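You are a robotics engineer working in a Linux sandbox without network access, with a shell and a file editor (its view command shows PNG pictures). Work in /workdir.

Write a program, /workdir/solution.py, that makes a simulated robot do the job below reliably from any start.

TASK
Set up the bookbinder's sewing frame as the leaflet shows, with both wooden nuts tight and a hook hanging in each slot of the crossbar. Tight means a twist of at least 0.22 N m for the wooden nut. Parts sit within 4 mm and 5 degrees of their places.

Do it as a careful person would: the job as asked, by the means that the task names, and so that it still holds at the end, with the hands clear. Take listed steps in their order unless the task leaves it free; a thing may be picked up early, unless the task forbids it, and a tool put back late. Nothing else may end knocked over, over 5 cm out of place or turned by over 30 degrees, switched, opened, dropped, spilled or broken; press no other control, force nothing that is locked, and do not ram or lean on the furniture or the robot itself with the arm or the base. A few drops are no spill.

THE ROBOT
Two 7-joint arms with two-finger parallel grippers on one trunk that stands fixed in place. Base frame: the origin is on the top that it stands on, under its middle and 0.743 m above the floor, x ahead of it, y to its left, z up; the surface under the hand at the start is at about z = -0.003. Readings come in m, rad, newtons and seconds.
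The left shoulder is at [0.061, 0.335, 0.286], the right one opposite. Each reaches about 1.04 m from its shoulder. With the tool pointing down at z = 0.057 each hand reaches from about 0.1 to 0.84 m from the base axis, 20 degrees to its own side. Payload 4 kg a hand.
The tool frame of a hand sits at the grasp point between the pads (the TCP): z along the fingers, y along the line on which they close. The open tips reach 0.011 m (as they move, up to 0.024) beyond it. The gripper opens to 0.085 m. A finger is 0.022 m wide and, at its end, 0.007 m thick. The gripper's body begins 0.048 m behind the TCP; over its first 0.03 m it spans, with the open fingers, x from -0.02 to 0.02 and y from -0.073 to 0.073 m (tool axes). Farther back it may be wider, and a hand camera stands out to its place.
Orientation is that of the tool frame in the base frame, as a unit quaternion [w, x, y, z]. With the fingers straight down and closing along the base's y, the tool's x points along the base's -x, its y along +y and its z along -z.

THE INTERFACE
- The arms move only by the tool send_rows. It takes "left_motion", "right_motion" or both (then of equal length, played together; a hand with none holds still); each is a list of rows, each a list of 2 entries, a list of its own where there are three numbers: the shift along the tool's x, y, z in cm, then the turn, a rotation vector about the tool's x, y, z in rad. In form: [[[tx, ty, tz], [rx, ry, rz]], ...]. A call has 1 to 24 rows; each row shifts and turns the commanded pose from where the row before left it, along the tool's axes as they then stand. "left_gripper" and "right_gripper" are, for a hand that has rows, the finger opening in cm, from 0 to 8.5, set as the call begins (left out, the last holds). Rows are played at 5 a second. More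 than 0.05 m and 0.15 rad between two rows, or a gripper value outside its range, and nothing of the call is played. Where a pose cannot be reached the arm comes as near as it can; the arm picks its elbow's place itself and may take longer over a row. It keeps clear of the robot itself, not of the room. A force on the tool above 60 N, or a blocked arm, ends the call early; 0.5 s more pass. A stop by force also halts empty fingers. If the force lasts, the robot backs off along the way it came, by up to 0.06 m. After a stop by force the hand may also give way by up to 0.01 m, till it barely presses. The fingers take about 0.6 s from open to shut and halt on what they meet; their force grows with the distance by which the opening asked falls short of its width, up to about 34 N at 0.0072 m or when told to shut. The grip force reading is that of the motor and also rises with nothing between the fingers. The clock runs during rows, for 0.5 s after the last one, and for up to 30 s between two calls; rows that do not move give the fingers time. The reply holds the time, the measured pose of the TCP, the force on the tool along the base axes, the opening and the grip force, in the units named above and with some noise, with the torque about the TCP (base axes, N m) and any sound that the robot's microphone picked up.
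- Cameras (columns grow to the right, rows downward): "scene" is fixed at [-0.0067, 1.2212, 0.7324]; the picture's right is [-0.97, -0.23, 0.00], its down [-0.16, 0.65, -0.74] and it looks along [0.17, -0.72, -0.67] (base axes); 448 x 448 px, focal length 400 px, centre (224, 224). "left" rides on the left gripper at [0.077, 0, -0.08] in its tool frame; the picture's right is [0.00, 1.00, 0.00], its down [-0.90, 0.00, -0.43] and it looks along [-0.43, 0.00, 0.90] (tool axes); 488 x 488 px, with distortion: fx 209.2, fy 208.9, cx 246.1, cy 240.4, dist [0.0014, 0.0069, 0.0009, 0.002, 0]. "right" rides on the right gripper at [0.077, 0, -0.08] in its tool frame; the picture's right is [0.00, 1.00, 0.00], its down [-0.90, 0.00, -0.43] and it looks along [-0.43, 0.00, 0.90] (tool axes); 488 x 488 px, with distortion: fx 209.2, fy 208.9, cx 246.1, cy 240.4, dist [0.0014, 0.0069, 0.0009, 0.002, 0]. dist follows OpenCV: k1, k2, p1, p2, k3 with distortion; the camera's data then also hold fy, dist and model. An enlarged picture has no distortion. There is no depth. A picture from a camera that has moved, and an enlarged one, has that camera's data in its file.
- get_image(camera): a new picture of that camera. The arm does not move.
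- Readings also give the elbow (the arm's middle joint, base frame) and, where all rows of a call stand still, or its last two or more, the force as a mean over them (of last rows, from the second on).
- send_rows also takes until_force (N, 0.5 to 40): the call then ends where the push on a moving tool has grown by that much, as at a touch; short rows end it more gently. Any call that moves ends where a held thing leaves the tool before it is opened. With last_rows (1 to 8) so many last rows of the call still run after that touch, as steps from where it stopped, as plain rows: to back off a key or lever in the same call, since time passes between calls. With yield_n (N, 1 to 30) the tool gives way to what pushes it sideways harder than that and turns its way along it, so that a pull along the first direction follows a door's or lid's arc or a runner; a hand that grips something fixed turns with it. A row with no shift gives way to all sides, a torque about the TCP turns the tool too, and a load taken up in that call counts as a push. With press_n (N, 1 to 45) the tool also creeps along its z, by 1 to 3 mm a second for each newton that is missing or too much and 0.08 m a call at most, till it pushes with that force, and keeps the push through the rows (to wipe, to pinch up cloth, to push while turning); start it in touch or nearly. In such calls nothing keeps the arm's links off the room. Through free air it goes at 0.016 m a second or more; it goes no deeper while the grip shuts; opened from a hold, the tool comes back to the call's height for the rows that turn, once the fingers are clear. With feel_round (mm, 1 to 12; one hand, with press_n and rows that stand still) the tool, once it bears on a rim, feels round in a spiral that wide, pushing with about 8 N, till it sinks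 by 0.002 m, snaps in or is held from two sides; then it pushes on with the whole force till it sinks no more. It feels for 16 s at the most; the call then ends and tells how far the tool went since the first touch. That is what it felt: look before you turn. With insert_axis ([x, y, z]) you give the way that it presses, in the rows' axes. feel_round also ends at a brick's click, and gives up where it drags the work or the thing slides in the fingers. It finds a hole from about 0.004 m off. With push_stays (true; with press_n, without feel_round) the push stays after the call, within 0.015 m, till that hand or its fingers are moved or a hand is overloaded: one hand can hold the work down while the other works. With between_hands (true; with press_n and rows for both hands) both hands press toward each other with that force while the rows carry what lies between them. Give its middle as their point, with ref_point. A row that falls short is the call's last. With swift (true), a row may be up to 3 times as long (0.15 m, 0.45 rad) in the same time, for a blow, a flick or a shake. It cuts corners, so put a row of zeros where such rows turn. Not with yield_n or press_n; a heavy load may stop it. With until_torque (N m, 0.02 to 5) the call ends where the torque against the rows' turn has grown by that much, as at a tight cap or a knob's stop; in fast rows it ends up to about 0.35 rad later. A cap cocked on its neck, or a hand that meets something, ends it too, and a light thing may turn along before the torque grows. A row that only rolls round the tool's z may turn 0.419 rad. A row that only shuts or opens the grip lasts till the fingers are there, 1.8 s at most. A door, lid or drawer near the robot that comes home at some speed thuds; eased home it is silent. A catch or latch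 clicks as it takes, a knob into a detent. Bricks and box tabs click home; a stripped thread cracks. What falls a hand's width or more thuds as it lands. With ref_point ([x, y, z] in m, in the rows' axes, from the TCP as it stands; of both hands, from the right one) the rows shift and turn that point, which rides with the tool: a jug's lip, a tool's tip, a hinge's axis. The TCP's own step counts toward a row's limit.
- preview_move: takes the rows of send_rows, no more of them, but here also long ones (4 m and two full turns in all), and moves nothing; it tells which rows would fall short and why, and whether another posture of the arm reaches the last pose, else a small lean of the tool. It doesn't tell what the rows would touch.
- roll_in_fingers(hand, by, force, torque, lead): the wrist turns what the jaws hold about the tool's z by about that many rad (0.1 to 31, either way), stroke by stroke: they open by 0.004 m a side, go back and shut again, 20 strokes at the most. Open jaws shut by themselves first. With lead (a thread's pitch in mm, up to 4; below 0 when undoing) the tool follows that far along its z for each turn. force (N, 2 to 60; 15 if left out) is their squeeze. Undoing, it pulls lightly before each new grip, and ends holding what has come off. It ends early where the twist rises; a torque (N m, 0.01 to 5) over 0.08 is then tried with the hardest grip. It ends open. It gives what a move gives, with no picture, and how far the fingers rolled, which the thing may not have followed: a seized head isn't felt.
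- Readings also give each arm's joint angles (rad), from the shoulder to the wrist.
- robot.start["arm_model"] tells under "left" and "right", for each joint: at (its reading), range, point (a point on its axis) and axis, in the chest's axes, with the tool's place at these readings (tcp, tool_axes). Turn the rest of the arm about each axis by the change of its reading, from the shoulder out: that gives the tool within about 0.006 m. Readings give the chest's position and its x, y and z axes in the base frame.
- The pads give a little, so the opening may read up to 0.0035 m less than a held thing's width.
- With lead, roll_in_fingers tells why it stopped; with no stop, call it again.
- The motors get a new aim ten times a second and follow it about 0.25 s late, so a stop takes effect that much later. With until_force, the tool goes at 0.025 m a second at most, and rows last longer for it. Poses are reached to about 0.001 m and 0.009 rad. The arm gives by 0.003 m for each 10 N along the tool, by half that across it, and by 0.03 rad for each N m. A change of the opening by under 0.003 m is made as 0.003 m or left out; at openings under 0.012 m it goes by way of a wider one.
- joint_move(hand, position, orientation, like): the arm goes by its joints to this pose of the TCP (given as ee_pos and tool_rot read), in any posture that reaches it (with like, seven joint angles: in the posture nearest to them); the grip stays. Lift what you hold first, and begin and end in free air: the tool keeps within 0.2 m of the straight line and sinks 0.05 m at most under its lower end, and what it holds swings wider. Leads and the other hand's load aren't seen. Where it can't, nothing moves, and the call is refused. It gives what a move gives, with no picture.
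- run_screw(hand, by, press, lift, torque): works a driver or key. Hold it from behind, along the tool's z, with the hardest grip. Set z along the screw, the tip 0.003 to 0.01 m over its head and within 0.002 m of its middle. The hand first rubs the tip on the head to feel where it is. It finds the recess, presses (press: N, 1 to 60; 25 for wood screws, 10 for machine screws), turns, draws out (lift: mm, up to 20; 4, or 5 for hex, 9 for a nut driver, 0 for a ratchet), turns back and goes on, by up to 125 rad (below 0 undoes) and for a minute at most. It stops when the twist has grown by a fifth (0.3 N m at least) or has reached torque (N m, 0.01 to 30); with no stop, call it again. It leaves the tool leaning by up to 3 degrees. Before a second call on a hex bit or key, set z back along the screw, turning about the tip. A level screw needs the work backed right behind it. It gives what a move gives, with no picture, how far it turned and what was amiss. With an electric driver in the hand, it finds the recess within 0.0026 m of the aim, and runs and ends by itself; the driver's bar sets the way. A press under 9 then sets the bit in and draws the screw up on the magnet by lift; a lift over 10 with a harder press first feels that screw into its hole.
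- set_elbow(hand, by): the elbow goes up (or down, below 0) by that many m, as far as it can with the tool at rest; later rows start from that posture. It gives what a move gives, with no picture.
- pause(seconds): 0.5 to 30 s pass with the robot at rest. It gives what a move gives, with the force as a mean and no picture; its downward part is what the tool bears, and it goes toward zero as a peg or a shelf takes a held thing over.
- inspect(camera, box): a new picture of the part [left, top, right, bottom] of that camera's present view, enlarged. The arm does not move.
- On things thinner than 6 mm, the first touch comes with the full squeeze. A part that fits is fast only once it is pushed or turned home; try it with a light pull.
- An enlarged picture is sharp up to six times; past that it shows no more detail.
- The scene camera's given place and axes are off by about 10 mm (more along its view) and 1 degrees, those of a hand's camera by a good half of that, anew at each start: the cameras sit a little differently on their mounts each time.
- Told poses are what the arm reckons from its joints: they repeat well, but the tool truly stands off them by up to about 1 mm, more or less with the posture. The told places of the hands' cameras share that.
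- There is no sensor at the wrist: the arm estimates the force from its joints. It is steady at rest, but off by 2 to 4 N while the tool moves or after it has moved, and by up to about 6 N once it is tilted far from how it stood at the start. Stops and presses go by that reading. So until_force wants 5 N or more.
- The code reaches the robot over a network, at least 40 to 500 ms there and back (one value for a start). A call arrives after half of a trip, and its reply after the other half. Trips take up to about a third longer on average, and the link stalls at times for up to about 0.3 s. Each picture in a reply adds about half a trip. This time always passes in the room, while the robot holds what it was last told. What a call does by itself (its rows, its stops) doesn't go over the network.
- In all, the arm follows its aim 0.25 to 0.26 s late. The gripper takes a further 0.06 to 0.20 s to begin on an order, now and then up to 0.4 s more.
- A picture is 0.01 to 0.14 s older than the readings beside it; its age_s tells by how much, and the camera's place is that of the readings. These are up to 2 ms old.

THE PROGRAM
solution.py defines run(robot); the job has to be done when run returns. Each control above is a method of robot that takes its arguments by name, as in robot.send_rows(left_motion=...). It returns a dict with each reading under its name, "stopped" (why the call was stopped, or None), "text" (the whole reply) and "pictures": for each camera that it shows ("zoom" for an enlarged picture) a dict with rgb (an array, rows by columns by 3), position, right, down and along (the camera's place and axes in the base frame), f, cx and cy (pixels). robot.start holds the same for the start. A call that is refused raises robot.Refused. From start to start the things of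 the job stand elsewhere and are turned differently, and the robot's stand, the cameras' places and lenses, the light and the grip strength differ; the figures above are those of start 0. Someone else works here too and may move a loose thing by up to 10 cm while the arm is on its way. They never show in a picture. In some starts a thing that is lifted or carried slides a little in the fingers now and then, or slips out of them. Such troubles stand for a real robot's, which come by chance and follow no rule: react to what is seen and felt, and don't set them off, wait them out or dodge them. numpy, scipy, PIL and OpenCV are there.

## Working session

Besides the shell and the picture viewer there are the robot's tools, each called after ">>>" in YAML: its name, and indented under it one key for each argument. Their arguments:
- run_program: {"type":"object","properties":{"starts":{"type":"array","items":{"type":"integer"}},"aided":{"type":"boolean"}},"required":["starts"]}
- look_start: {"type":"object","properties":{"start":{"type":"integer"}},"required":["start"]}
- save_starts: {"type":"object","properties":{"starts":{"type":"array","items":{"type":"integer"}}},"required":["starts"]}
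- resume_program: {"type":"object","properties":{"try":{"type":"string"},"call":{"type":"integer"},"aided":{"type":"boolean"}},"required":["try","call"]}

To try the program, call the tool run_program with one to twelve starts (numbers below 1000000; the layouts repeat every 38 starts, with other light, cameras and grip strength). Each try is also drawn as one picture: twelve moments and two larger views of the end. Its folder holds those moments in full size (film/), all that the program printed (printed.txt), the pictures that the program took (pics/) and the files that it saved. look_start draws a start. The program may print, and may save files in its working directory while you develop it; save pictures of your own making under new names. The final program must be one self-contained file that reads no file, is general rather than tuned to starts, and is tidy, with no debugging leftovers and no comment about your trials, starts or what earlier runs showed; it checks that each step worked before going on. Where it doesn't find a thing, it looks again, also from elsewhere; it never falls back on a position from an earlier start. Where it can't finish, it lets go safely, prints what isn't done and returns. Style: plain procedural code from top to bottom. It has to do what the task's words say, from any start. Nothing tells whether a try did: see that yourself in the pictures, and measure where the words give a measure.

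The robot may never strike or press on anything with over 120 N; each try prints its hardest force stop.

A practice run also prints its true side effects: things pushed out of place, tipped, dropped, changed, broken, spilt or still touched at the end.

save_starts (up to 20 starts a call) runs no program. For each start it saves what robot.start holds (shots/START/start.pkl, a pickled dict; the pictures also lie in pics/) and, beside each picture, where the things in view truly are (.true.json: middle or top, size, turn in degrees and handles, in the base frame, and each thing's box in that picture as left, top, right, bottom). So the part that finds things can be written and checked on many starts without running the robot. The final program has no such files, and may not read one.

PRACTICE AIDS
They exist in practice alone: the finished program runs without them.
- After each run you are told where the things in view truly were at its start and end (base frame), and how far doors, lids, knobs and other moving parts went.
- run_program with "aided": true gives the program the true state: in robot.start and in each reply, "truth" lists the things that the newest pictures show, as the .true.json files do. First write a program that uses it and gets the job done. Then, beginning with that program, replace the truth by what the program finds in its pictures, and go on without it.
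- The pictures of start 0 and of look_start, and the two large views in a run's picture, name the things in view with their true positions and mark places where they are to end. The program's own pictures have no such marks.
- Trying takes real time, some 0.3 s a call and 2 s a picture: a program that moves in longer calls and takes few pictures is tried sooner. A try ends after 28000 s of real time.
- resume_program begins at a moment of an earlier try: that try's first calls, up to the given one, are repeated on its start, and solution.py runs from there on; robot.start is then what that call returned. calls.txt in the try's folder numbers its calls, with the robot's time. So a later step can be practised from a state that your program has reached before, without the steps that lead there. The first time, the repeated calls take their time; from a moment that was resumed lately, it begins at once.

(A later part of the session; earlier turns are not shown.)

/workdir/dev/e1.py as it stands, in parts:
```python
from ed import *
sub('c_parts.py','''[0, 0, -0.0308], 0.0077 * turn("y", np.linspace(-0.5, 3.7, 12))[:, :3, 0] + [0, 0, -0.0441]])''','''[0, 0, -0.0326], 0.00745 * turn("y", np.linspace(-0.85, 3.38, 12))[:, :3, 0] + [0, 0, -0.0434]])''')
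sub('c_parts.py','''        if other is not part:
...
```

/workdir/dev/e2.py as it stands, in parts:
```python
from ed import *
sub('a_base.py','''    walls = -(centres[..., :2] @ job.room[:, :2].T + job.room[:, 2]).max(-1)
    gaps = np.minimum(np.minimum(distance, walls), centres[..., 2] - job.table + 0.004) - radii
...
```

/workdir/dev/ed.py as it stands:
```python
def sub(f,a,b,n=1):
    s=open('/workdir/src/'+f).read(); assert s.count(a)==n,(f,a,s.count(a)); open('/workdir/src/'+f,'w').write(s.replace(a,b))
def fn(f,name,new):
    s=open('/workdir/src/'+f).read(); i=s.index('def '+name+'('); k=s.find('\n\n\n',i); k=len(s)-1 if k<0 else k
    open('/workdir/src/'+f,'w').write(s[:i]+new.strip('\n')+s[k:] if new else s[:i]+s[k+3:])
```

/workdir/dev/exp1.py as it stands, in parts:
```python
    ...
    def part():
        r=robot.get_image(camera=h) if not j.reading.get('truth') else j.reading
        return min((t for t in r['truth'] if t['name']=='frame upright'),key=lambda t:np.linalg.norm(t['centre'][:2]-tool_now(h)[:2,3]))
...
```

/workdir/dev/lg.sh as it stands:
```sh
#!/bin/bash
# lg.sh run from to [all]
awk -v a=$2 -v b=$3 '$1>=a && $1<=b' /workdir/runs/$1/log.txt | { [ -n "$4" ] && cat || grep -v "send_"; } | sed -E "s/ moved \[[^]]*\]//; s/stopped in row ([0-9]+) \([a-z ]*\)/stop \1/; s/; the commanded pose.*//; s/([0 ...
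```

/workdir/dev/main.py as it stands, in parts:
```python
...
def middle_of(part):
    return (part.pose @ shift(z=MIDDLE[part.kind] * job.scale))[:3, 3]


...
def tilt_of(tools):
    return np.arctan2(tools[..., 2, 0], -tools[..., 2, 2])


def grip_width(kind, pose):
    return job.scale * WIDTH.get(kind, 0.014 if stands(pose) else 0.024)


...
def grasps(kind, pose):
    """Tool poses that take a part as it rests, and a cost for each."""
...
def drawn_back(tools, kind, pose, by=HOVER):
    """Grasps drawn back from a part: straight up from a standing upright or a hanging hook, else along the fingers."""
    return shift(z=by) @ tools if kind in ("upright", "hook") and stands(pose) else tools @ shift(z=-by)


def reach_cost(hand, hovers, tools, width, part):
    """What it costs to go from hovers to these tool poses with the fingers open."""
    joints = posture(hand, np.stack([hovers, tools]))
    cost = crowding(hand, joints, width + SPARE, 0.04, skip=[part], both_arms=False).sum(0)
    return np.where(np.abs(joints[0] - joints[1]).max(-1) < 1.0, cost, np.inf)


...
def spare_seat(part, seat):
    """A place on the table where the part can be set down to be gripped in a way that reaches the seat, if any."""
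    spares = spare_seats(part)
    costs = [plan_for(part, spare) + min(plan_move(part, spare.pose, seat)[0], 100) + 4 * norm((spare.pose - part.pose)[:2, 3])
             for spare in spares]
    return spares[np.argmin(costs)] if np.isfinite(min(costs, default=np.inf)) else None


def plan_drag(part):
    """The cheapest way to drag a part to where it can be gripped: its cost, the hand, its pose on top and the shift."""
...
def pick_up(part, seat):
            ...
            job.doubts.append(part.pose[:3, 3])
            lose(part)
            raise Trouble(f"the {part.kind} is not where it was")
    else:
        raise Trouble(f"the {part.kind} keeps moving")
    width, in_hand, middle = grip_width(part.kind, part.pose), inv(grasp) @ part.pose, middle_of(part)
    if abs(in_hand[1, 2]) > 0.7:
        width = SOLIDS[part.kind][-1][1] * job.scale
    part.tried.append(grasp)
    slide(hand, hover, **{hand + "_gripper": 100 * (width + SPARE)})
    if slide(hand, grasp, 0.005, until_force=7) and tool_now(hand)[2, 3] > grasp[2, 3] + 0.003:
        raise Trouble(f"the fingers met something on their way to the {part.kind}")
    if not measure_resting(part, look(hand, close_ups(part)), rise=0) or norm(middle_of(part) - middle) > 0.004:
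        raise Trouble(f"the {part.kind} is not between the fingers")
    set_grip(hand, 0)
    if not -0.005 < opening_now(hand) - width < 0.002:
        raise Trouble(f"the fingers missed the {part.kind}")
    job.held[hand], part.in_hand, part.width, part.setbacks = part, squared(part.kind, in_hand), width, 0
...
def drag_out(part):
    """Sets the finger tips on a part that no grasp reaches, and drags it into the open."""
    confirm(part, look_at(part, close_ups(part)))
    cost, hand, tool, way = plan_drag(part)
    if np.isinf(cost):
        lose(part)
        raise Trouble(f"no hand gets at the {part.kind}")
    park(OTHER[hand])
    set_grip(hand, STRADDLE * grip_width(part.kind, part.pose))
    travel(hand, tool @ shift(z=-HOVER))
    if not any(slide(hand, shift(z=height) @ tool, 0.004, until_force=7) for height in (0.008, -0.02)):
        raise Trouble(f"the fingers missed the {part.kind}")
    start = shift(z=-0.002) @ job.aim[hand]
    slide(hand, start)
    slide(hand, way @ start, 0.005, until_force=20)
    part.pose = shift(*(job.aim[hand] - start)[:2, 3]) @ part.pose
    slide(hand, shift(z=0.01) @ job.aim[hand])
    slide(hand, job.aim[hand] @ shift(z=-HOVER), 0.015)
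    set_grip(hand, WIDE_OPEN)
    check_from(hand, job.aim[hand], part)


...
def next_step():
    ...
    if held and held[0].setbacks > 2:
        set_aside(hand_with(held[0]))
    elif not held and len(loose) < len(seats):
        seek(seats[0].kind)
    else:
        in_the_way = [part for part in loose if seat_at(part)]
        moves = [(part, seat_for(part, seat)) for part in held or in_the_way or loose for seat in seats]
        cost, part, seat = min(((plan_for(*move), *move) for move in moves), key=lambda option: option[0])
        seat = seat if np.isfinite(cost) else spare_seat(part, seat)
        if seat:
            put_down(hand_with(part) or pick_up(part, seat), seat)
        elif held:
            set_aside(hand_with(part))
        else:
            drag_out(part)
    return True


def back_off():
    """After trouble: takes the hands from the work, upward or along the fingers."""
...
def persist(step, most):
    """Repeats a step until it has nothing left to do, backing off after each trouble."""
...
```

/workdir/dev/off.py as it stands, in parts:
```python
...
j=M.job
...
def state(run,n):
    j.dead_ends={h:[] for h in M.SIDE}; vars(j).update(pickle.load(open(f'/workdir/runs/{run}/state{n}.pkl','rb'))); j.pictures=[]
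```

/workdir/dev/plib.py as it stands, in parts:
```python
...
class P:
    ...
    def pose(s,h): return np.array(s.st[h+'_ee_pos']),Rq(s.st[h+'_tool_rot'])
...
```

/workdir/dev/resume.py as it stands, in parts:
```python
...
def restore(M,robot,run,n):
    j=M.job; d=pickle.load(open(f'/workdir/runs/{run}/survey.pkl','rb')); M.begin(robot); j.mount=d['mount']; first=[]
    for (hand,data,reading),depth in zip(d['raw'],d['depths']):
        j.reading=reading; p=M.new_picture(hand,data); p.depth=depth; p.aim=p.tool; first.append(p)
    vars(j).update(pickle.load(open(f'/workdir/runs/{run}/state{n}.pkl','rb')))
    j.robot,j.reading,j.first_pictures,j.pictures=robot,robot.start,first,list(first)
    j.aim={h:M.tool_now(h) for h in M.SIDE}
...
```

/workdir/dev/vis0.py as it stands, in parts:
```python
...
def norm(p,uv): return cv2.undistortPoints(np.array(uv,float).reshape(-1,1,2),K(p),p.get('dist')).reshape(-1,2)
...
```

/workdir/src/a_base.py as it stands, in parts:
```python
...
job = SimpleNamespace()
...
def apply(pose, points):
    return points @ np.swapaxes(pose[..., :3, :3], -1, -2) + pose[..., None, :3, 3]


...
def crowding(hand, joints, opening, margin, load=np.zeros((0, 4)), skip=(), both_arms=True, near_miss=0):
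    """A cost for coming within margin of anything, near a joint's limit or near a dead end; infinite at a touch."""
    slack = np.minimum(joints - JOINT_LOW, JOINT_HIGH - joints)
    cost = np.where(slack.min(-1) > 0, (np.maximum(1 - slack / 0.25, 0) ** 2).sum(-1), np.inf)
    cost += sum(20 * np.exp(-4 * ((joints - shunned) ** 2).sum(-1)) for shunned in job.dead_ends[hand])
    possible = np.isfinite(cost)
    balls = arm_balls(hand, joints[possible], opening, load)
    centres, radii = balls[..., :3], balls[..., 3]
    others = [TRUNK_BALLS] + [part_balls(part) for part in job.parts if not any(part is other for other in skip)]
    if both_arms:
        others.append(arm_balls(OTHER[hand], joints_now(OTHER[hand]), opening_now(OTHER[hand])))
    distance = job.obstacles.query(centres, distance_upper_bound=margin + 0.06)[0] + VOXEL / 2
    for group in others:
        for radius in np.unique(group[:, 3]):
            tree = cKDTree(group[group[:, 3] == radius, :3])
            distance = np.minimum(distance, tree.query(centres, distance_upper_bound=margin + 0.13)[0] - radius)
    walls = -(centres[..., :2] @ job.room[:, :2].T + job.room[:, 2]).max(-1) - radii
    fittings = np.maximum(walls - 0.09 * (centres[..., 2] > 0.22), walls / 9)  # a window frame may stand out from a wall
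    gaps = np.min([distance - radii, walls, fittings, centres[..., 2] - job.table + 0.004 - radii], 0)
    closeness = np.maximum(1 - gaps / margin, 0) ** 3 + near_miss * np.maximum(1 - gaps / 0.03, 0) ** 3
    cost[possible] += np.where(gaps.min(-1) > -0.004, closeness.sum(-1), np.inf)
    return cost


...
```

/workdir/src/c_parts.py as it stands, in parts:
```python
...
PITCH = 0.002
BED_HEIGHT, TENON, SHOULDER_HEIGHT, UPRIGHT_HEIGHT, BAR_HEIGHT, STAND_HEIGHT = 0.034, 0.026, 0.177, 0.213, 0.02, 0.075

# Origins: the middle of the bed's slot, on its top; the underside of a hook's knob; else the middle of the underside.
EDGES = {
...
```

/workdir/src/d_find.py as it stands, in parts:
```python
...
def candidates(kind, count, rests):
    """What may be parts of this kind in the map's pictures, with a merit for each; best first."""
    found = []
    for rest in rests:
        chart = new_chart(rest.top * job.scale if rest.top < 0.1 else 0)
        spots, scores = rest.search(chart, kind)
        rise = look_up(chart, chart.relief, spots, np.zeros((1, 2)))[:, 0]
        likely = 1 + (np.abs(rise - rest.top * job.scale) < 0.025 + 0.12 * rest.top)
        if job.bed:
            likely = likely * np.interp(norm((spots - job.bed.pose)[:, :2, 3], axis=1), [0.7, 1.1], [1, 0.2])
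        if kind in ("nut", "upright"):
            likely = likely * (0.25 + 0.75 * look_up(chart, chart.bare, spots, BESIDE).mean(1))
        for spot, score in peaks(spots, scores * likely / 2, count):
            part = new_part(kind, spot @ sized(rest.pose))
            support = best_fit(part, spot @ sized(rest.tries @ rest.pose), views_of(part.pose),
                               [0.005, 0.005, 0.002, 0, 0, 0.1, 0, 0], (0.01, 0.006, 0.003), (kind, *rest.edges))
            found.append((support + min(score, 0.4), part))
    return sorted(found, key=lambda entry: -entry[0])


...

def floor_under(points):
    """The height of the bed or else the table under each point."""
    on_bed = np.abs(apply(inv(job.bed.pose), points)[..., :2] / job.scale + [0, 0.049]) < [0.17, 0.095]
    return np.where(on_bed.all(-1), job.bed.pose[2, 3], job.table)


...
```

```bash
cd /workdir; dev/lg.sh 045_start180 1060 1280 a | head -60; echo; dev/lg.sh 045_start181 610 790 a | head -50
```

```text
1064.4 TEST DROP nut [321.7 446. 245.3]
1065.9 send_ l {'left_gripper': 8.5} p [0.3215, 0.446, 0.2706] F [-0.2, 0.5, -1.6] M [-0.08, -0.13, -0.05] w 0.0853 ['heard: thud']
1067.3 send_ l {'left_gripper': 0} p [0.3216, 0.446, 0.2706] F [-0.3, 0.5, -1.6] M [-0.05, -0.15, -0.04] w 0.0 
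1067.3 !! put_down the nut slipped out of the fingers state 4
1068.4 send_ l {'left_gripper': 1.6} p [0.3216, 0.446, 0.2705] F [-0.4, 0.6, -1.5] M [-0.05, -0.15, -0.04] w 0.0159 
1070.7 send_ l {'left_gripper': 8.5} p [0.3216, 0.446, 0.2705] F [-0.3, 0.5, -1.5] M [-0.04, -0.16, -0.04] w 0.0853 
1072.5 send_ r {'right_gripper': 8.5} p [0.3464, -0.2411, 0.4199] F [3.6, 1.7, 1.1] M [-0.19, 0.58, -0.05] w 0.0853 
1072.5 > seek nut
1072.5 > survey 
1128.0 suspect 5 nut 42 at [404. 368. 6.] err [ 2.4 5.5 -2. ] yaw 0.2 tilt 0.0/90
1128.0 suspect 5 nut 42 at [403. 363. 3.] err [ 0.8 0.9 -4.9] yaw -0.0 tilt 0.0/90
1128.0 suspect 5 nut 210 at [298. 380. 192.] err [-104.5 18.3 184.3] yaw -0.5 tilt 0.0/90
1128.0 > look_at nut 
1147.5 rest nut sup 0.85 at [401. 361. 8.] err [-0.6 -0.6 -0.1] yaw 0.2 tilt 88.4/90
1147.5 > spare_seat nut nut
1147.5 > pick_up nut nut
1178.5 rest nut sup 0.87 at [401. 362. 8.] err [-0.6 -0.4 0.2] yaw -0.0 tilt 87.2/90
1180.4 send_ l {'left_gripper': 5.3479} p [0.4302, 0.3782, 0.0806] F [-0.1, -0.2, -0.2] M [0.1, -0.04, -0.1] w 0.0531 
1183.5 send_ l {'until_force': 7} p [0.4115, 0.3671, 0.0369] F [-2.5, -0.3, -0.3] M [-0.01, -0.35, 0.01] w 0.0531 stop 12: force
1183.5 !! pick_up the fingers met something on their way to the nut state 5
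1186.5 send_ l {'left_gripper': 8.5} p [0.4335, 0.3804, 0.0911] F [-1.3, 0.9, -0.9] M [-0.17, -0.08, -0.03] w 0.0853 
1188.2 send_ r {'right_gripper': 8.5} p [0.3467, -0.2412, 0.4197] F [1.6, 3.0, -0.2] M [-0.5, 0.27, 0.02] w 0.0853 
1188.2 > spare_seat nut nut
1188.2 > pick_up nut nut
1214.3 rest nut sup 0.78 at [402. 362. 8.] err [-0.5 -0.3 -0. ] yaw -0.2 tilt 89.6/90
1216.3 send_ l {'left_gripper': 3.6801} p [0.3757, 0.4117, 0.0863] F [-0.7, 0.3, -0.1] M [0.0, -0.05, -0.14] w 0.0368 
1219.7 send_ l {'until_force': 7} p [0.3939, 0.378, 0.0459] F [-1.4, -1.3, 0.8] M [0.12, -0.12, -0.05] w 0.0368 stop 14: force
1219.7 !! pick_up the fingers met something on their way to the nut state 6
1222.8 send_ l {'left_gripper': 8.5} p [0.3709, 0.4209, 0.0971] F [-1.0, -1.5, -0.5] M [0.27, -0.09, -0.14] w 0.0847 
1224.6 send_ r {'right_gripper': 8.5} p [0.3467, -0.2412, 0.4197] F [1.7, 3.0, -0.2] M [-0.49, 0.29, 0.03] w 0.0853 
1224.6 > spare_seat nut nut
1224.6 > pick_up nut nut
1267.9 rest nut sup 0.87 at [401. 361. 9.] err [-0.5 -0.7 0.5] yaw -0.2 tilt 89.6/90
1269.9 send_ l {'left_gripper': 5.3479} p [0.4477, 0.388, 0.0683] F [0.0, -1.2, -0.8] M [0.1, 0.12, -0.3] w 0.0539 
1273.2 send_ l {'until_force': 7} p [0.4165, 0.3705, 0.0297] F [-1.2, 1.5, 0.2] M [-0.07, -0.16, -0.07] w 0.0539 stop 13: force
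1273.2 !! pick_up the fingers met something on their way to the nut state 7
1275.9 send_ l {'left_gripper': 8.5} p [0.4576, 0.3934, 0.0811] F [0.4, 1.0, -0.2] M [-0.13, 0.02, -0.08] w 0.0847 
1277.6 send_ r {'right_gripper': 8.5} p [0.3467, -0.2412, 0.4197] F [1.4, 3.0, -0.1] M [-0.51, 0.22, 0.0] w 0.0853 
1277.6 > spare_seat nut nut
1277.6 > pick_up nut nut

 613.2 TEST DROP crossbar [397.2 369.2 267.1]
 614.7 send_ l {'left_gripper': 8.5} p [0.3972, 0.3661, 0.294] F [-1.0, -0.4, -0.7] M [0.15, -0.02, 0.08] w 0.0851 ['heard: thud']
 616.3 send_ l {'left_gripper': 0} p [0.3972, 0.3661, 0.2939] F [-0.9, -0.3, -0.6] M [0.13, -0.02, 0.08] w 0.0 
 616.3 !! put_down the crossbar slipped out of the fingers state 2
 617.4 send_ l {'left_gripper': 1.6} p [0.3972, 0.3661, 0.2939] F [-1.0, -0.2, -0.6] M [0.11, -0.03, 0.08] w 0.016 
 619.7 send_ l {'left_gripper': 8.5} p [0.3972, 0.3661, 0.2939] F [-0.9, -0.7, -0.5] M [0.19, -0.01, 0.09] w 0.0848 
 621.4 send_ r {'right_gripper': 8.5} p [0.3565, -0.3746, 0.4197] F [1.1, 2.0, -0.6] M [-0.18, 0.48, -0.04] w 0.0851 
 621.4 > seek crossbar
 621.4 > survey 
 699.4 suspect 3 crossbar 1 at [398. 371. 4.] err [-0.3 -0.1 2. ] yaw -0.1 tilt 0.0/0
 699.4 suspect 3 crossbar 25 at [327. 365. 190.] err [-70.6 -6.1 188.4] yaw 0.2 tilt 0.0/0
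 699.4 suspect 3 crossbar 30 at [382. 371. 9.] err [-15.7 0.4 7.1] yaw 0.3 tilt 0.0/0
 699.4 > look_at crossbar 
 725.5 rest crossbar sup 0.94 at [397. 371. 4.] err [-0.9 0.5 1.9] yaw -0.1 tilt 0.0/0
 725.5 > pick_up crossbar crossbar
 733.3 rest crossbar sup 0.92 at [398. 371. 3.] err [-0.4 0.2 1.2] yaw -0.2 tilt 0.0/0
 735.4 send_ l {'left_gripper': 5.0597} p [0.3998, 0.3105, 0.0884] F [-0.3, -0.1, -0.3] M [-0.13, -0.06, 0.02] w 0.0507 
 738.2 send_ l {'until_force': 7} p [0.4007, 0.3102, 0.0475] F [-0.2, 0.0, 1.1] M [-0.2, -0.11, 0.13] w 0.0512 stop 11: force
 738.2 !! pick_up the fingers met something on their way to the crossbar state 3
 741.3 send_ l {'left_gripper': 8.5} p [0.4001, 0.3103, 0.1177] F [-1.2, 0.3, -0.6] M [-0.15, -0.14, 0.03] w 0.0848 
 743.0 send_ r {'right_gripper': 8.5} p [0.3601, -0.3301, 0.4199] F [0.3, 1.2, -1.5] M [-0.13, 0.15, -0.12] w 0.0851 
 743.0 > pick_up crossbar crossbar
 758.0 rest crossbar sup 0.89 at [398. 371. 3.] err [-0.4 -0.3 1. ] yaw -0.2 tilt 0.0/0
 760.1 send_ l {'left_gripper': 5.0597} p [0.3948, 0.4201, 0.0894] F [-1.2, 0.8, 0.2] M [-0.2, -0.2, -0.04] w 0.0507 
 763.0 send_ l {'until_force': 7} p [0.3951, 0.4253, 0.0487] F [-0.6, 0.1, 0.1] M [-0.02, -0.1, 0.09] w 0.0512 stop 11: force
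 763.0 !! pick_up the fingers met something on their way to the crossbar state 4
 765.7 send_ l {'left_gripper': 8.5} p [0.3951, 0.4185, 0.0979] F [0.6, -0.6, -1.1] M [-0.09, 0.14, -0.05] w 0.0848 
 767.4 send_ r {'right_gripper': 8.5} p [0.3601, -0.3301, 0.4199] F [0.3, 1.1, -1.4] M [-0.09, 0.14, -0.12] w 0.0851 
 767.4 > pick_up crossbar crossbar
 776.8 rest crossbar sup 0.93 at [398. 371. 3.] err [-0.2 -0. 1.2] yaw -0.2 tilt 0.0/0
 778.9 send_ l {'left_gripper': 5.0597} p [0.396, 0.4261, 0.0876] F [-0.6, -0.3, -0.2] M [-0.17, -0.06, -0.05] w 0.0507 
 781.6 send_ l {'until_force': 7} p [0.3965, 0.4138, 0.0497] F [0.0, 0.2, 0.2] M [-0.24, 0.1, 0.14] w 0.0507 stop 10: force
 781.6 !! pick_up the fingers met something on their way to the crossbar state 5
 784.5 send_ l {'left_gripper': 8.5} p [0.3962, 0.4142, 0.1199] F [-1.4, 0.3, -1.8] M [-0.21, -0.29, 0.05] w 0.0848 
 786.2 send_ r {'right_gripper': 8.5} p [0.3601, -0.33, 0.4199] F [0.2, 1.1, -1.4] M [-0.12, 0.15, -0.11] w 0.0851 
 786.2 > pick_up crossbar crossbar
```

```bash
cd /workdir; dev/lg.sh 045_start185 250 1950 | cut -c1-140 | head -150
```

```text
 253.1 !! put_down the upright slipped out of the fingers state 0
 259.3 > seek upright
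 259.3 > survey 
 338.2 suspect 1 upright 10 at [305. 651. 30.] err [-12.1 10.6 -6. ] yaw -3.7 tilt 107.8/69
 338.2 suspect 1 upright 10 at [303. 625. 26.] err [-14. -14.7 -10.2] yaw -4.0 tilt 74.8/69
 338.2 suspect 1 upright 10 at [281. 659. 6.] err [-36.1 19. -30.2] yaw 15.7 tilt 92.4/69
 338.2 > look_at upright 
 368.0 rest upright sup 0.52 at [318. 647. 36.] err [1.3 6.8 0.5] yaw 5.5 tilt 69.7/69
 368.0 > look_at upright 
 378.4 rest upright sup 0.76 at [318. 641. 34.] err [ 0.5 1.1 -2.3] yaw 2.7 tilt 69.6/69
 378.4 > pick_up upright upright
 392.2 rest upright sup 0.86 at [364. 904. 93.] err [-0.3 2.1 -1.3] yaw 0.3 tilt 0.0/0
 400.9 rest upright sup 0.81 at [364. 904. 93.] err [ 0. 1.7 -1.3] yaw -0.5 tilt 0.0/0
 405.6 !! pick_up the upright slipped out of the fingers state 1
 411.7 > seek upright
 411.7 > survey 
 460.9 suspect 2 upright 1 at [364. 903. 92.] err [ 0.2 1.2 -1.8] yaw -2.0 tilt 0.0/0
 460.9 suspect 2 upright 5 at [364. 904. 90.] err [ 0.3 1.6 -3.8] yaw -32.8 tilt 1.2/0
 460.9 suspect 2 upright 10 at [284. 640. 36.] err [-33.2 0.4 0.1] yaw 1.3 tilt 112.0/69
 460.9 > look_at upright 
 491.4 rest upright sup 0.74 at [364. 902. 93.] err [-0. 0.2 -1.2] yaw -45.0 tilt 0.0/0
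 491.4 > pick_up upright upright
 503.3 rest upright sup 0.84 at [364. 902. 92.] err [-0.1 -0. -1.6] yaw -0.3 tilt 0.0/0
 511.9 rest upright sup 0.77 at [364. 902. 92.] err [-0.2 -0.1 -1.6] yaw 0.0 tilt 0.0/0
 517.7 < pick_up left tilt -26
 517.7 > put_down left upright
 531.7 held upright sup 0.64 at [181. 445. 171.] err [-0.9 -0.5 -1.9] yaw 0.2 tilt 0.2/0
 531.7 base bed sup 0.87 at [316. 406. 5.] err [-0.4 -0.5 -2. ] yaw -0.4 tilt 0.0/0
 548.3 < lower short -0.9
 561.5 rest upright sup 0.82 at [180. 443. 100.] err [-0.3 -1. -1. ] yaw -0.4 tilt 0.0/0
 561.5 > pick_up upright upright
 579.4 rest upright sup 0.77 at [317. 639. 34.] err [ 0.2 -1. -2.2] yaw 0.1 tilt 69.2/69
 588.1 rest upright sup 0.85 at [317. 639. 34.] err [ 0.1 -0.7 -2.2] yaw 0.1 tilt 68.9/69
 591.5 !! pick_up the fingers missed the upright state 2
 598.6 > pick_up upright upright
 607.5 rest upright sup 0.83 at [317. 639. 34.] err [ 0.1 -0.4 -2.2] yaw -1.4 tilt 69.1/69
 616.2 rest upright sup 0.85 at [317. 639. 34.] err [-0. -0.4 -2.2] yaw -0.0 tilt 68.7/69
 619.2 !! pick_up the fingers missed the upright state 3
 626.5 > pick_up upright upright
 634.9 rest upright sup 0.72 at [317. 640. 33.] err [-0.2 0.6 -2.8] yaw 0.9 tilt 69.0/69
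 643.4 rest upright sup 0.85 at [317. 640. 33.] err [-0.1 0.6 -2.8] yaw 14.0 tilt 69.0/69
 649.0 < pick_up left tilt 17
 649.0 > put_down left upright
 655.0 TEST DROP upright [289.3 448.1 91.2]
 658.5 !! put_down the upright slipped out of the fingers state 4
 664.4 > seek upright
 664.4 > survey 
 750.8 suspect 3 upright 10 at [301. 594. 4.] err [-29.3 1.3 -25.2] yaw -5.5 tilt 88.8/93
 750.8 suspect 3 upright 10 at [325. 588. 18.] err [ -4.8 -5. -11.1] yaw 4.4 tilt 79.6/93
 750.8 suspect 3 upright 10 at [312. 564. 39.] err [-17.5 -28.9 9.9] yaw 16.6 tilt 111.6/93
 750.8 > look_at upright 
 790.7 rest upright sup 0.23 at [293. 575. 8.] err [-36.7 -17.8 -20.6] yaw -16.8 tilt 87.0/93
 790.7 > look_at upright 
 802.0 rest upright sup 0.77 at [331. 594. 28.] err [ 0.7 0.7 -1.5] yaw 34.7 tilt 93.1/93
 802.0 > pick_up upright upright
 817.8 rest upright sup 0.69 at [330. 592. 26.] err [-0.2 -0.9 -2.6] yaw 10.9 tilt 92.6/93
 826.5 rest upright sup 0.77 at [330. 592. 26.] err [-0.2 -0.7 -2.6] yaw -44.5 tilt 92.7/93
 832.1 < pick_up left tilt 43
 832.1 > put_down left upright
 841.5 TEST DROP upright [373.8 457. 142. ]
 844.9 !! put_down the upright slipped out of the fingers state 5
 851.1 > seek upright
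 851.1 > survey 
 952.4 suspect 4 upright 25 at [443. 464. 100.] err [ 64.3 -108.1 70.3] yaw 2.6 tilt 0.0/98
 952.4 suspect 4 upright 10 at [357. 565. 22.] err [-21.9 -6.8 -7.9] yaw -2.6 tilt 80.2/98
 952.4 suspect 4 upright 10 at [355. 592. 2.] err [-24. 19.7 -27.7] yaw -9.8 tilt 90.1/98
 952.4 > look_at upright 
 988.2 rest upright sup 0.28 at [445. 468. 102.] err [ 66.5 -104.2 72.2] yaw 26.0 tilt 6.6/98
 988.2 > look_at upright 
1006.9 rest upright sup 0.47 at [357. 542. 26.] err [-22.3 -29.6 -4.2] yaw 2.9 tilt 89.8/98
1006.9 > look_at upright 
1024.6 rest upright sup 0.28 at [355. 573. -1.] err [-24.5 0.5 -31.3] yaw -19.8 tilt 93.9/98
1024.6 > look_at upright 
1041.9 rest upright sup 0.39 at [375. 571. 23.] err [-4. -1.1 -7. ] yaw -27.0 tilt 102.9/98
1041.9 !! seek one upright is not to be seen state 6
1048.6 > seek upright
1048.6 > survey
1207.6 suspect 5 upright 10 at [376. 536. 27.] err [ -2.6 -35.7 -3.4] yaw 16.2 tilt 100.3/98
1207.6 suspect 5 upright 25 at [443. 464. 100.] err [ 64.3 -108.1 70.3] yaw 2.6 tilt 0.0/98
1207.6 suspect 5 upright 10 at [376. 562. 22.] err [ -3.2 -10.3 -7.5] yaw 11.8 tilt 80.6/98
1207.6 > look_at upright 
1246.6 rest upright sup 0.29 at [373. 563. 21.] err [-6.2 -9.5 -9.4] yaw 38.0 tilt 103.8/98
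1246.6 > look_at upright 
1267.2 rest upright sup 0.23 at [458. 466. 108.] err [ 79. -105.6 78.4] yaw 22.1 tilt 2.5/98
1267.2 > look_at upright 
1290.2 rest upright sup 0.77 at [379. 573. 28.] err [-0.1 1.2 -1.8] yaw -38.9 tilt 98.1/98
1290.2 > pick_up upright upright
1304.5 rest upright sup 0.74 at [378. 571. 28.] err [-0.6 -0.7 -2.5] yaw -39.2 tilt 97.6/98
1313.2 rest upright sup 0.78 at [379. 572. 28.] err [-0.3 -0.5 -2.5] yaw -38.5 tilt 98.8/98
1318.9 < pick_up left tilt 52
1318.9 > put_down left upright
1336.8 held upright sup 0.89 at [444. 461. 176.] err [0.8 1.2 0.1] yaw 5.0 tilt 1.4/0
1336.8 base bed sup 0.78 at [315. 410. 6.] err [-0.5 3.7 -0.6] yaw -0.6 tilt 0.0/0
1367.6 < lower short 23.5
1379.7 held upright sup 0.90 at [443. 467. 177.] err [ 1.1 -1.1 -0.9] yaw 5.5 tilt 0.8/2
1379.7 base bed sup 0.70 at [316. 410. 5.] err [-0.1 4.3 -1.6] yaw -0.5 tilt 0.0/0
1409.7 < lower short 24.3
1421.8 held upright sup 0.91 at [444. 469. 177.] err [ 1. -0.6 0.4] yaw 5.2 tilt 2.5/5
1421.8 base bed sup 0.76 at [316. 410. 6.] err [-0.2 4.3 -1.4] yaw -0.6 tilt 0.0/0
1453.8 < lower short 25.2
1466.0 held upright sup 0.87 at [444. 470. 177.] err [0.9 0.2 0.6] yaw 5.6 tilt 2.7/4
1466.0 base bed sup 0.77 at [316. 410. 6.] err [-0.4 4.3 -1.3] yaw -0.6 tilt 0.0/0
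1496.1 < lower short 24.9
1497.6 !! put_down the upright does not go in state 7
1501.1 > put_down left upright
1512.1 held upright sup 0.86 at [444. 467. 174.] err [ 1. -1.1 -0.4] yaw 17.0 tilt 1.1/2
1512.1 base bed sup 0.73 at [316. 411. 5.] err [ 0. 5.1 -2.5] yaw -0.6 tilt 0.0/0
1528.4 held upright sup 0.87 at [443. 473. 175.] err [ 0.3 2.8 -0.3] yaw -0.9 tilt 3.5/3
1528.4 base bed sup 0.75 at [316. 410. 6.] err [-0.3 3.8 -1. ] yaw -0.5 tilt 0.0/0
1544.2 held upright sup 0.83 at [444. 466. 177.] err [0.4 0.7 0.1] yaw 6.4 tilt 2.4/1
1544.2 base bed sup 0.69 at [315. 412. 4.] err [-1.3 5.6 -2.8] yaw -0.6 tilt 0.0/0
1573.7 < lower short 25.4
1587.4 held upright sup 0.86 at [444. 468. 175.] err [ 1.7 -2.2 -0.3] yaw 17.0 tilt 1.7/3
1587.4 base bed sup 0.71 at [316. 411. 5.] err [-0.3 4.6 -1.6] yaw -0.6 tilt 0.0/0
1587.4 !! put_down the upright does not go in state 8
1596.3 > put_down left upright
1607.7 held upright sup 0.83 at [443. 470. 177.] err [ 1.3 -0.8 0.9] yaw 6.6 tilt 1.8/4
1607.7 base bed sup 0.74 at [316. 410. 6.] err [-0. 4. -1.2] yaw -0.4 tilt 0.0/0
1624.3 held upright sup 0.83 at [442. 472. 175.] err [ 0.4 3.2 -0.8] yaw 6.6 tilt 2.5/3
1624.3 base bed sup 0.71 at [316. 410. 6.] err [-0.2 4.4 -1.4] yaw -0.5 tilt 0.0/0
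1654.5 < lower short 23.5
1666.6 held upright sup 0.70 at [444. 468. 176.] err [ 0.9 2. -1. ] yaw 6.0 tilt 1.1/1
1666.6 base bed sup 0.72 at [316. 410. 6.] err [-0.4 4.4 -1.1] yaw -0.7 tilt 0.0/0
1696.7 < lower short 23.4
1708.8 held upright sup 0.82 at [443. 469. 177.] err [ 0.3 2.2 -0.5] yaw 6.3 tilt 4.2/5
1708.8 base bed sup 0.72 at [316. 411. 5.] err [-0.2 4.7 -1.9] yaw -0.6 tilt 0.0/0
1738.1 < lower short 27.2
1739.5 !! put_down the upright does not go in state 9
1743.1 > set_aside left
1743.1 > put_down left upright
1756.3 held upright sup 0.84 at [490. 110. 152.] err [1.7 1.1 0.9] yaw 0.2 tilt 0.8/1
1770.8 < lower short 1.2
1784.7 rest upright sup 0.82 at [489. 109. 94.] err [ 1. 1.2 -0.3] yaw 44.5 tilt 0.0/0
1784.7 > pick_up upright upright
1795.0 rest upright sup 0.81 at [489. 110. 92.] err [ 1.1 1.7 -1.5] yaw -0.7 tilt 0.0/0
1803.8 rest upright sup 0.85 at [489. 110. 92.] err [ 0.9 1.7 -1.5] yaw -0.3 tilt 0.0/0
1809.7 < pick_up left tilt -26
1809.7 > put_down left upright
1822.1 held upright sup 0.78 at [444. 469. 175.] err [ 0.4 1.8 -1.3] yaw -1.0 tilt 0.1/0
1822.1 base bed sup 0.87 at [316. 409. 6.] err [-0.1 3.2 -0.9] yaw 0.0 tilt 0.0/0
1838.3 < lower short -1.3
1851.7 rest upright sup 0.81 at [443. 468. 100.] err [ 0.5 1.9 -0.9] yaw 0.0 tilt 0.0/0
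1851.7 > pick_up crossbar crossbar
1865.5 rest crossbar sup 0.94 at [348. 669. -1.] err [-0.6 1.4 -1.2] yaw -0.3 tilt 0.0/0
1873.5 rest crossbar sup 0.88 at [348. 670. -1.] err [-0.9 1.5 -1.2] yaw -0.3 tilt 0.0/0
1879.2 < pick_up left tilt -0
1879.2 > put_down left crossbar
1889.0 held crossbar sup 0.93 at [311. 457. 266.] err [-0.8 1.1 -1.5] yaw 0.1 tilt 0.3/0
1889.0 base bed sup 0.94 at [315. 409. 8.] err [-0.7 3.2 0.7] yaw -0.4 tilt 0.0/0
1902.8 < lower short -2.9
```

```bash
cd /workdir/dev; cat ed.py; cat t8.py; cat build.py; ls; python t7.py 045_start180:5 2>&1 | tail -8
```

```text
def sub(f,a,b,n=1):
    s=open('/workdir/src/'+f).read(); assert s.count(a)==n,(f,a,s.count(a)); open('/workdir/src/'+f,'w').write(s.replace(a,b))
def fn(f,name,new):
    s=open('/workdir/src/'+f).read(); i=s.index('def '+name+'('); k=s.find('\n\n\n',i); k=len(s)-1 if k<0 else k
    open('/workdir/src/'+f,'w').write(s[:i]+new.strip('\n')+s[k:] if new else s[:i]+s[k+3:])
from off import *
for run,n in [a.split(':') for a in sys.argv[1:]]:
    state(run,n); part=[p for p in j.parts if p.fallen and not p.seat][-1]; t=time.time(); r=M.plan_drag(part)
    print(run,r[:2],M.tilt_of(r[2]),j.bed.pose[:3,:3].T@r[3][:3,3],'%.0f s'%(time.time()-t))
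import glob
open('/workdir/dev/main.py','w').write(''.join(open(f).read() for f in sorted(glob.glob('/workdir/src/*.py'))))
__pycache__
bow1.py
bow2.py
bow3.py
bow4.py
bow5.py
build.py
cal.py
cases.pkl
d1.py
d2.py
d3.py
d4.py
d5.py
d6.py
e1.py
e2.py
e_tmp.py
ed.py
exp1.py
exp2.py
fin.py
finals.pkl
g1.py
h1.py
h2.py
h3.py
h4.py
h5.py
hx.py
kin.py
lg.sh
m1.py
main.py
mont.py
ny.py
off.py
p1.py
p10.py
p11.py
p2.py
p3.py
p4.py
p5.py
p6.py
p7.py
p8.py
p9.py
par.sh
plib.py
prof.py
resume.py
s1.py
s2.py
s3.py
s4.py
s5.py
s6.py
s7.py
scan.py
scan2.py
scan3.py
scan4.py
scan5.py
scan6.py
sol_drop.py
sol_wrap.py
stats.py
stereo.py
t1.py
t10.py
t11.py
t12.py
t13.py
t2.py
t3.py
t4.py
t5.py
t6.py
t7.py
t8.py
t9.py
truth.py
tw.sh
v.py
v2.py
vis0.py
vis1.py
wrap.py
wrapper_solution.py
045_start180 nut [0.4026 0.3623 0.0081] [-0.8671 -0.4958  0.0493] in bed [[-0.036, 0.058, -0.014], [-0.036, 0.058, -0.014]]
   left grasp best gap 8.0 ball,what (0, 0) n ok 20 tilt 0.90
   left narrow best gap 9.6 ball,what (5, 0) n ok 20 tilt -0.75
   left press best gap 26.8 ball,what (5, 0) n ok 74 tilt -0.60
   right grasp best gap -11.4 ball,what (7, 0) n ok 0 tilt -0.90
   right narrow best gap -9.9 ball,what (7, 0) n ok 0 tilt -0.90
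   right press best gap -13.4 ball,what (16, 1) n ok 0 tilt 0.30
```

```bash
cd /workdir/dev; cat > e_tmp.py <<'EOF'
from ed import *
sub('a_base.py','''    for group in others:
''','''    if job.bed:
        distance = np.minimum(distance, norm(np.maximum(beyond_bed(centres), 0), axis=-1))
    for group in others:
''')
fn('d_find.py','floor_under','''
def beyond_bed(points):
    """How far points lie outside the bed, along each of its axes."""
    return np.abs(apply(inv(job.bed.pose), points) - BED_MIDDLE * job.scale) - BED_HALF * job.scale


def floor_under(points):
    """The height of the bed or else the table under each point."""
    return np.where(beyond_bed(points)[..., :2].max(-1) < 0, job.bed.pose[2, 3], job.table)
''')
sub('c_parts.py','''0.177, 0.213, 0.02, 0.075
''','''0.177, 0.213, 0.02, 0.075
BED_MIDDLE, BED_HALF = np.array([[0, -0.049, -BED_HEIGHT / 2], [0.17, 0.095, BED_HEIGHT / 2]])
''')
EOF
python e_tmp.py; cat > t14.py <<'EOF'
from off import *
for run,n,kind in [a.split(':') for a in sys.argv[1:]]:
    state(run,n); part=[p for p in j.parts if p.kind==kind and not p.seat and p.tried][-1]; t=time.time()
    print(run,kind,'scale',j.scale,'in bed',(np.linalg.inv(j.bed.pose)@part.pose)[:3].round(3).tolist())
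    picks,costs=M.grasps(part.kind,part.pose); w=M.grip_width(part.kind,part.pose)
    for hand in M.SIDE:
        c=costs+M.reach_cost(hand,M.drawn_back(picks,kind,part.pose),picks,w,part); print(' ',hand,'grasps',np.isfinite(c).sum(),c.min())
    r=M.plan_drag(part)
    print('  drag',r[:2],'tilt',M.tilt_of(r[2]),'way in bed',j.bed.pose[:3,:3].T@r[3][:3,3],'tool y in bed',j.bed.pose[:3,:3].T@r[2][:3,1],'%.0f s'%(time.time()-t))
EOF
grep -h '!!' ../runs/045_start18[24]/log.txt | grep met; python t14.py 045_start180:5:nut 045_start181:3:crossbar
```

```text
1124.0 !! pick_up the fingers met something on their way to the crossbar state 4
2575.5 !! pick_up the fingers met something on their way to the hook state 10
2616.2 !! pick_up the fingers met something on their way to the hook state 11
 762.9 !! pick_up the fingers met something on their way to the nut state 3
 800.6 !! pick_up the fingers met something on their way to the nut state 4
045_start180 nut scale 0.9369822508913018 in bed [[-0.012, 0.953, -0.303, -0.033], [-0.048, -0.303, -0.952, 0.067], [-0.999, 0.003, 0.049, -0.015]]
  left grasps 0 inf
  right grasps 0 inf
  drag (2.3886283515839035, 'left') tilt -0.9 way in bed [0.0182 0.0572 0.    ] tool y in bed [0.3033 0.9529 0.    ] 4 s
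045_start181 crossbar scale 1.0175616035657733 in bed [[1.0, 0.006, 0.0, -0.002], [-0.006, 1.0, 0.0, 0.07], [0.0, 0.0, 1.0, -0.034]]
  left grasps 0 inf
  right grasps 0 inf
  drag (4.014436896241591, 'left') tilt -0.15000000000000002 way in bed [-0.0562  0.0569  0.    ] tool y in bed [-0.0057 -1.      0.    ] 9 s
```

```bash
cd /workdir/dev; cat > e_tmp.py <<'EOF'
from ed import *
sub('f_do.py','''    part.tried.append(grasp)
''','''    part.tried, part.setbacks = part.tried + [grasp], part.setbacks + 1
''')
sub('f_do.py','''        seat = seat if np.isfinite(cost) else spare_seat(part, seat)
        if seat:
''','''        seat = seat if np.isfinite(cost) else spare_seat(part, seat)
        hemmed_in = not held and part.setbacks > 2 and middle_of(part)[2] < job.table + 0.06
        if seat and not hemmed_in:
''')
sub('f_do.py','''    cost, hand, tool, way = plan_drag(part)
''','''    (cost, hand, tool, way), part.setbacks = plan_drag(part), 0
''')
EOF
python e_tmp.py; python build.py; grep -n -E "\b1183\.[45]" ../runs/045_start180/calls.txt | cut -c1-150; grep -n -E "\b738\.[12]" ../runs/045_start181/calls.txt | cut -c1-150
cat > ../solution.py <<'EOF'
import sys; sys.path.insert(0,'/workdir/dev')
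import main as M, wrap, resume
def run(robot):
    run,n=('045_start180',5) if robot.start['time']>1000 else ('045_start181',3)
    def body(spy,L,truth,recs,record):
        resume.restore(M,spy,run,n); M.back_off(); M.persist(M.next_step,3)
    wrap.go(robot,M,body=body)
EOF
```

```text
566:566 1183.5 s send_rows
365:365 738.2 s send_rows
```

>>> resume_program:
  try: "045_start180"
  call: 566
  aided: true

```text
start 180: the program ran to its end; ended at 1336 s after 63 calls; force stops 0; side effects: sf nut1 is still touched; picture: runs/046_start180/film.png
truly, at the start (base frame, m): sewing frame bed middle [0.359, 0.261, 0.006], turned -42.0 degrees; frame upright middle [0.51, 0.689, 0.089], turned 17.0 degrees; frame upright middle [0.474, 0.592, 0.089], turned -179.0 degrees; crossbar middle [0.456, 0.417, 0.0], turned -33.0 degrees; tape hook middle [0.276, 0.087, 0.043], turned -112.0 degrees; tape hook middle [0.257, 0.04, 0.043], turned -112.0 degrees; tape hook middle [0.237, -0.008, 0.043], turned -112.0 degrees; wooden nut middle [0.579, 0.416, 0.002], turned 108.0 degrees; wooden nut middle [0.61, 0.765, 0.002], turned 50.0 degrees; hook stand middle [0.257, 0.04, 0.026], turned -112.0 degrees; upright stand middle [0.627, 0.542, 0.023], turned -130.0 degrees; leaflet middle [0.671, 0.114, 0.119], turned -134.0 degrees; letter o type middle [0.123, -0.114, 0.007], turned -130.0 degrees; letter a type middle [0.085, -0.082, 0.007], turned -130.0 degrees
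truly, at the end (base frame, m): sewing frame bed middle [0.359, 0.261, 0.006], turned -42.0 degrees; frame upright middle [0.297, 0.381, 0.097], turned 48.0 degrees; frame upright middle [0.484, 0.21, 0.097], turned 48.0 degrees; crossbar middle [0.391, 0.295, 0.172], turned -42.0 degrees; tape hook middle [0.276, 0.087, 0.043], turned -112.0 degrees; tape hook middle [0.257, 0.04, 0.043], turned -112.0 degrees; tape hook middle [0.237, -0.008, 0.043], turned -112.0 degrees; wooden nut middle [0.484, 0.21, 0.205], turned 108.0 degrees; wooden nut middle [0.455, 0.392, 0.008], turned -64.0 degrees; upright stand middle [0.627, 0.542, 0.023], turned -130.0 degrees; leaflet middle [0.671, 0.114, 0.119], turned -134.0 degrees; hook stand middle [0.257, 0.04, 0.026], turned -112.0 degrees
Trouble: the fingers missed the nut
Trouble: the fingers missed the nut
```

>>> resume_program:
  try: "045_start181"
  call: 365
  aided: true

```text
start 181: the program ran to its end; ended at 871 s after 82 calls; force stops 0; side effects: none; picture: runs/047_start181/film.png
truly, at the start (base frame, m): sewing frame bed middle [0.276, 0.362, 0.009], turned -87.0 degrees; frame upright middle [0.436, 0.665, 0.1], turned 76.0 degrees; frame upright middle [0.027, 0.607, 0.1], turned 107.0 degrees; crossbar middle [0.278, 0.584, 0.002], turned 2.0 degrees; tape hook middle [0.188, 0.111, 0.05], turned -106.0 degrees; tape hook middle [0.172, 0.057, 0.05], turned -106.0 degrees; tape hook middle [0.157, 0.003, 0.05], turned -106.0 degrees; wooden nut middle [0.124, 0.695, 0.005], turned 55.0 degrees; leaflet middle [0.555, 0.295, 0.116], turned -104.0 degrees; letter o type middle [0.334, -0.122, 0.009], turned -89.0 degrees; upright stand middle [0.294, 0.704, 0.008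], turned -89.0 degrees; letter a type middle [0.284, -0.123, 0.009], turned -89.0 degrees; book middle [0.598, 0.784, 0.028], turned -88.0 degrees; hook stand middle [0.172, 0.057, 0.031], turned -106.0 degrees; letter p type middle [0.335, -0.167, 0.009], turned -89.0 degrees; book middle [0.599, 0.784, 0.004], turned -92.0 degrees
truly, at the end (base frame, m): sewing frame bed middle [0.276, 0.362, 0.009], turned -87.0 degrees; frame upright middle [0.335, 0.228, 0.108], turned 3.0 degrees; frame upright middle [0.319, 0.503, 0.108], turned 93.0 degrees; crossbar middle [0.327, 0.365, 0.19], turned 93.0 degrees; tape hook middle [0.188, 0.111, 0.05], turned -106.0 degrees; tape hook middle [0.172, 0.057, 0.05], turned -106.0 degrees; tape hook middle [0.157, 0.003, 0.05], turned -106.0 degrees; wooden nut middle [0.124, 0.411, 0.005], turned 70.0 degrees; wooden nut middle [0.14, 0.774, 0.005], turned 52.0 degrees; upright stand middle [0.294, 0.704, 0.008], turned -89.0 degrees; letter y type middle [0.336, -0.3, 0.009], turned -89.0 degrees; letter t type middle [0.336, -0.255, 0.009], turned -89.0 degrees; letter l type middle [0.286, -0.3, 0.009], turned -89.0 degrees; letter h type middle [0.286, -0.256, 0.009], turned -89.0 degrees; letter r type middle [0.335, -0.211, 0.009], turned -89.0 degrees; letter g type middle [0.285, -0.212, 0.009], turned -89.0 degrees
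Trouble: the nut is not where it was
```

```bash
cd /workdir; dev/lg.sh 046_start180 0 2000 a | cut -c1-150| head -50; echo; dev/lg.sh 047_start181 0 2000 | head -30
```

```text
1183.5 NUT 0 108 48 0.205
1186.3 send_ l {'left_gripper': 8.5} p [0.4335, 0.3805, 0.0906] F [-1.5, 0.5, -1.3] M [-0.12, -0.04, -0.02] w 0.0853 
1188.1 send_ r {'right_gripper': 8.5} p [0.3465, -0.2412, 0.4197] F [1.3, 2.5, -0.3] M [-0.43, 0.23, 0.03] w 0.0853 
1188.1 > spare_seat nut nut
1188.1 > drag_out nut
1188.1 > look_at nut 
1212.5 rest nut sup 0.82 at [402. 362. 8.] err [-0.4 -0.4 0.3] yaw 0.4 tilt 85.3/90
1212.5 > plan_drag nut
1212.5 < plan_drag 2.3 left tilt -52 way [52.2 29.5]
1217.6 send_ l {'left_gripper': 2.2487} p [0.4248, 0.3751, 0.1038] F [-0.8, 1.2, -0.9] M [-0.18, -0.13, 0.01] w 0.0229 
1227.6 send_ l {'until_force': 7} p [0.3981, 0.3703, 0.0651] F [0.3, 0.4, -1.8] M [-0.17, 0.0, -0.28] w 0.0229 
1229.7 send_ l {'until_force': 7} p [0.3982, 0.3709, 0.0453] F [-1.2, -1.5, -0.6] M [0.08, -0.17, -0.07] w 0.0229 stop 7: force
1233.8 send_ l {'until_force': 20} p [0.45, 0.4002, 0.0436] F [0.1, -0.7, 0.0] M [0.02, 0.1, -0.24] w 0.0229 
1237.8 send_ l {'left_gripper': 8.5} p [0.4235, 0.4483, 0.0969] F [1.2, -1.9, -1.2] M [0.16, 0.23, -0.4] w 0.0847 
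1244.2 rest nut sup 0.72 at [453. 390. 8.] err [-0.2 -1.4 -0.2] yaw 0.5 tilt 88.7/90
1244.2 > spare_seat nut nut
1244.2 > pick_up nut nut
1273.7 rest nut sup 0.79 at [453. 391. 8.] err [-0.3 -0. -0.2] yaw -0.5 tilt 89.9/90
1275.6 send_ l {'left_gripper': 3.6801} p [0.4323, 0.4333, 0.093] F [0.2, -0.4, -0.3] M [0.11, -0.04, -0.19] w 0.0371 
1279.3 send_ l {'until_force': 7} p [0.4501, 0.3976, 0.035] F [1.2, -0.7, 1.6] M [0.19, 0.22, -0.22] w 0.0371 
1280.5 rest nut sup 0.70 at [453. 391. 8.] err [ 0.1 -0.2 -0.2] yaw -0.1 tilt 90.0/90
1282.0 send_ l {'left_gripper': 0} p [0.4506, 0.3979, 0.0353] F [0.4, -0.5, 1.5] M [0.03, 0.02, -0.15] w 0.0232 
1282.0 !! pick_up the fingers missed the nut state 0
1283.1 send_ l {'left_gripper': 3.92} p [0.4506, 0.3979, 0.0353] F [0.2, -0.3, 0.9] M [0.03, 0.06, -0.16] w 0.0397 
1286.2 send_ l {'left_gripper': 8.5} p [0.4355, 0.4279, 0.0843] F [0.3, -1.0, -1.1] M [-0.01, 0.0, -0.18] w 0.0853 
1288.0 send_ r {'right_gripper': 8.5} p [0.3465, -0.2412, 0.4197] F [1.4, 2.7, -0.1] M [-0.46, 0.22, 0.0] w 0.0853 
1288.0 > spare_seat nut nut
1288.0 > pick_up nut nut
1327.5 rest nut sup 0.79 at [454. 391. 8.] err [-0.2 0.3 -0.2] yaw 0.5 tilt 89.3/90
1329.5 send_ l {'left_gripper': 3.6801} p [0.4339, 0.4333, 0.0934] F [-0.2, -0.6, -1.5] M [-0.02, -0.06, -0.05] w 0.0368 
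1333.2 send_ l {'until_force': 7} p [0.4515, 0.3978, 0.0348] F [-0.7, -0.4, -0.4] M [0.1, -0.03, -0.08] w 0.0368 
1334.4 rest nut sup 0.73 at [454. 391. 8.] err [-0.1 -0.1 -0.1] yaw -0.4 tilt 87.1/90
1336.2 send_ l {'left_gripper': 0} p [0.4519, 0.3983, 0.0353] F [-0.9, -0.3, 0.1] M [0.11, -0.1, -0.04] w 0.0232 
1336.2 !! pick_up the fingers missed the nut state 1
1336.2 FINAL u[0.3 0.8 0.2] y0.0 t0 u[ 0.4 -1.2 0.2] y0.0 t0 c[ 1. -0.2 -0.1] y0.0 t0 n[ 0.4 -1.2 11.8] y-0.0 t0 n[ 110.3 113.3 -185.2] y-0.0 t90 h[ -
1336.2 end; real 160 s, cpu 74 s, 253 MB

 742.9 > spare_seat crossbar crossbar
 742.9 > drag_out crossbar
 742.9 > look_at crossbar 
 767.6 rest crossbar sup 0.93 at [398. 370. 3.] err [-0.4 -0.6 1.3] yaw -0.2 tilt 0.0/0
 767.6 > plan_drag crossbar
 767.6 < plan_drag 4.0 left tilt -9 way [53.7 59.3]
 803.3 rest crossbar sup 0.96 at [442. 427. 3.] err [-0.7 0. 1. ] yaw -0.1 tilt 0.0/0
 803.3 > pick_up crossbar crossbar
 811.0 rest crossbar sup 0.96 at [443. 427. 3.] err [-0.4 -0.2 0.9] yaw -0.1 tilt 0.0/0
 817.9 rest crossbar sup 0.90 at [443. 428. 3.] err [-0.4 1.1 0.9] yaw -0.1 tilt 0.0/0
 822.6 < pick_up left tilt -0
 822.6 > put_down left crossbar
 831.8 held crossbar sup 0.76 at [329. 364. 277.] err [-0.2 -0.1 0.4] yaw -0.1 tilt 0.2/0
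 831.8 base bed sup 0.98 at [276. 362. 12.] err [ 0.2 -0.5 2.6] yaw 0.5 tilt 0.0/0
 844.1 < lower short -2.0
 854.7 rest crossbar sup 0.87 at [327. 366. 190.] err [-0.4 1.2 -0.1] yaw 0.4 tilt 0.0/0
 854.7 > pick_up nut nut
 870.1 rest nut sup 0.38 at [124. 694. 6.] err [-16.4 -79.7 0.7] yaw 0.0 tilt 0.0/0
 870.1 !! pick_up the nut is not where it was state 0
 870.1 FINAL u[-0.9 0.9 0.2] y0.0 t0 u[-0.8 -0.7 0.2] y0.0 t0 c[-0.3 0.1 0.4] y0.0 t0 n[-280.8 -165.3 -207.6] y-0.0 t0 h[ 181.8 -152. -129.6] y-19.0 t0 h[ 234.8 -170.8 -1
 870.1 end; real 129 s, cpu 33 s, 244 MB
```

```bash
cd /workdir; grep -h -B2 "fingers missed" runs/0[34]*/log.txt | grep -E "gripper': 0|missed" | sed -E 's/F \[.*\] w/w/' | cut -c1-140 | head -60; grep stock runs/045_start185/log.txt | cut -c1-50
```

```text
2352.2    send_ l {'left_gripper': 0} p [0.3894, 0.3043, 0.0705] w 0.0  
2352.2 !! pick_up the fingers missed the hook state 6
 591.5    send_ l {'left_gripper': 0} p [0.3203, 0.674, 0.0551] w 0.0273  
 591.5 !! pick_up the fingers missed the upright state 2
 619.2    send_ l {'left_gripper': 0} p [0.3205, 0.6734, 0.0546] w 0.0275  
 619.2 !! pick_up the fingers missed the upright state 3
1282.0    send_ l {'left_gripper': 0} p [0.4506, 0.3979, 0.0353] w 0.0232  
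1282.0 !! pick_up the fingers missed the nut state 0
1336.2    send_ l {'left_gripper': 0} p [0.4519, 0.3983, 0.0353] w 0.0232  
1336.2 !! pick_up the fingers missed the nut state 1
 189.9 stock scale 0.9778 table -11.0 bed at [316.
```

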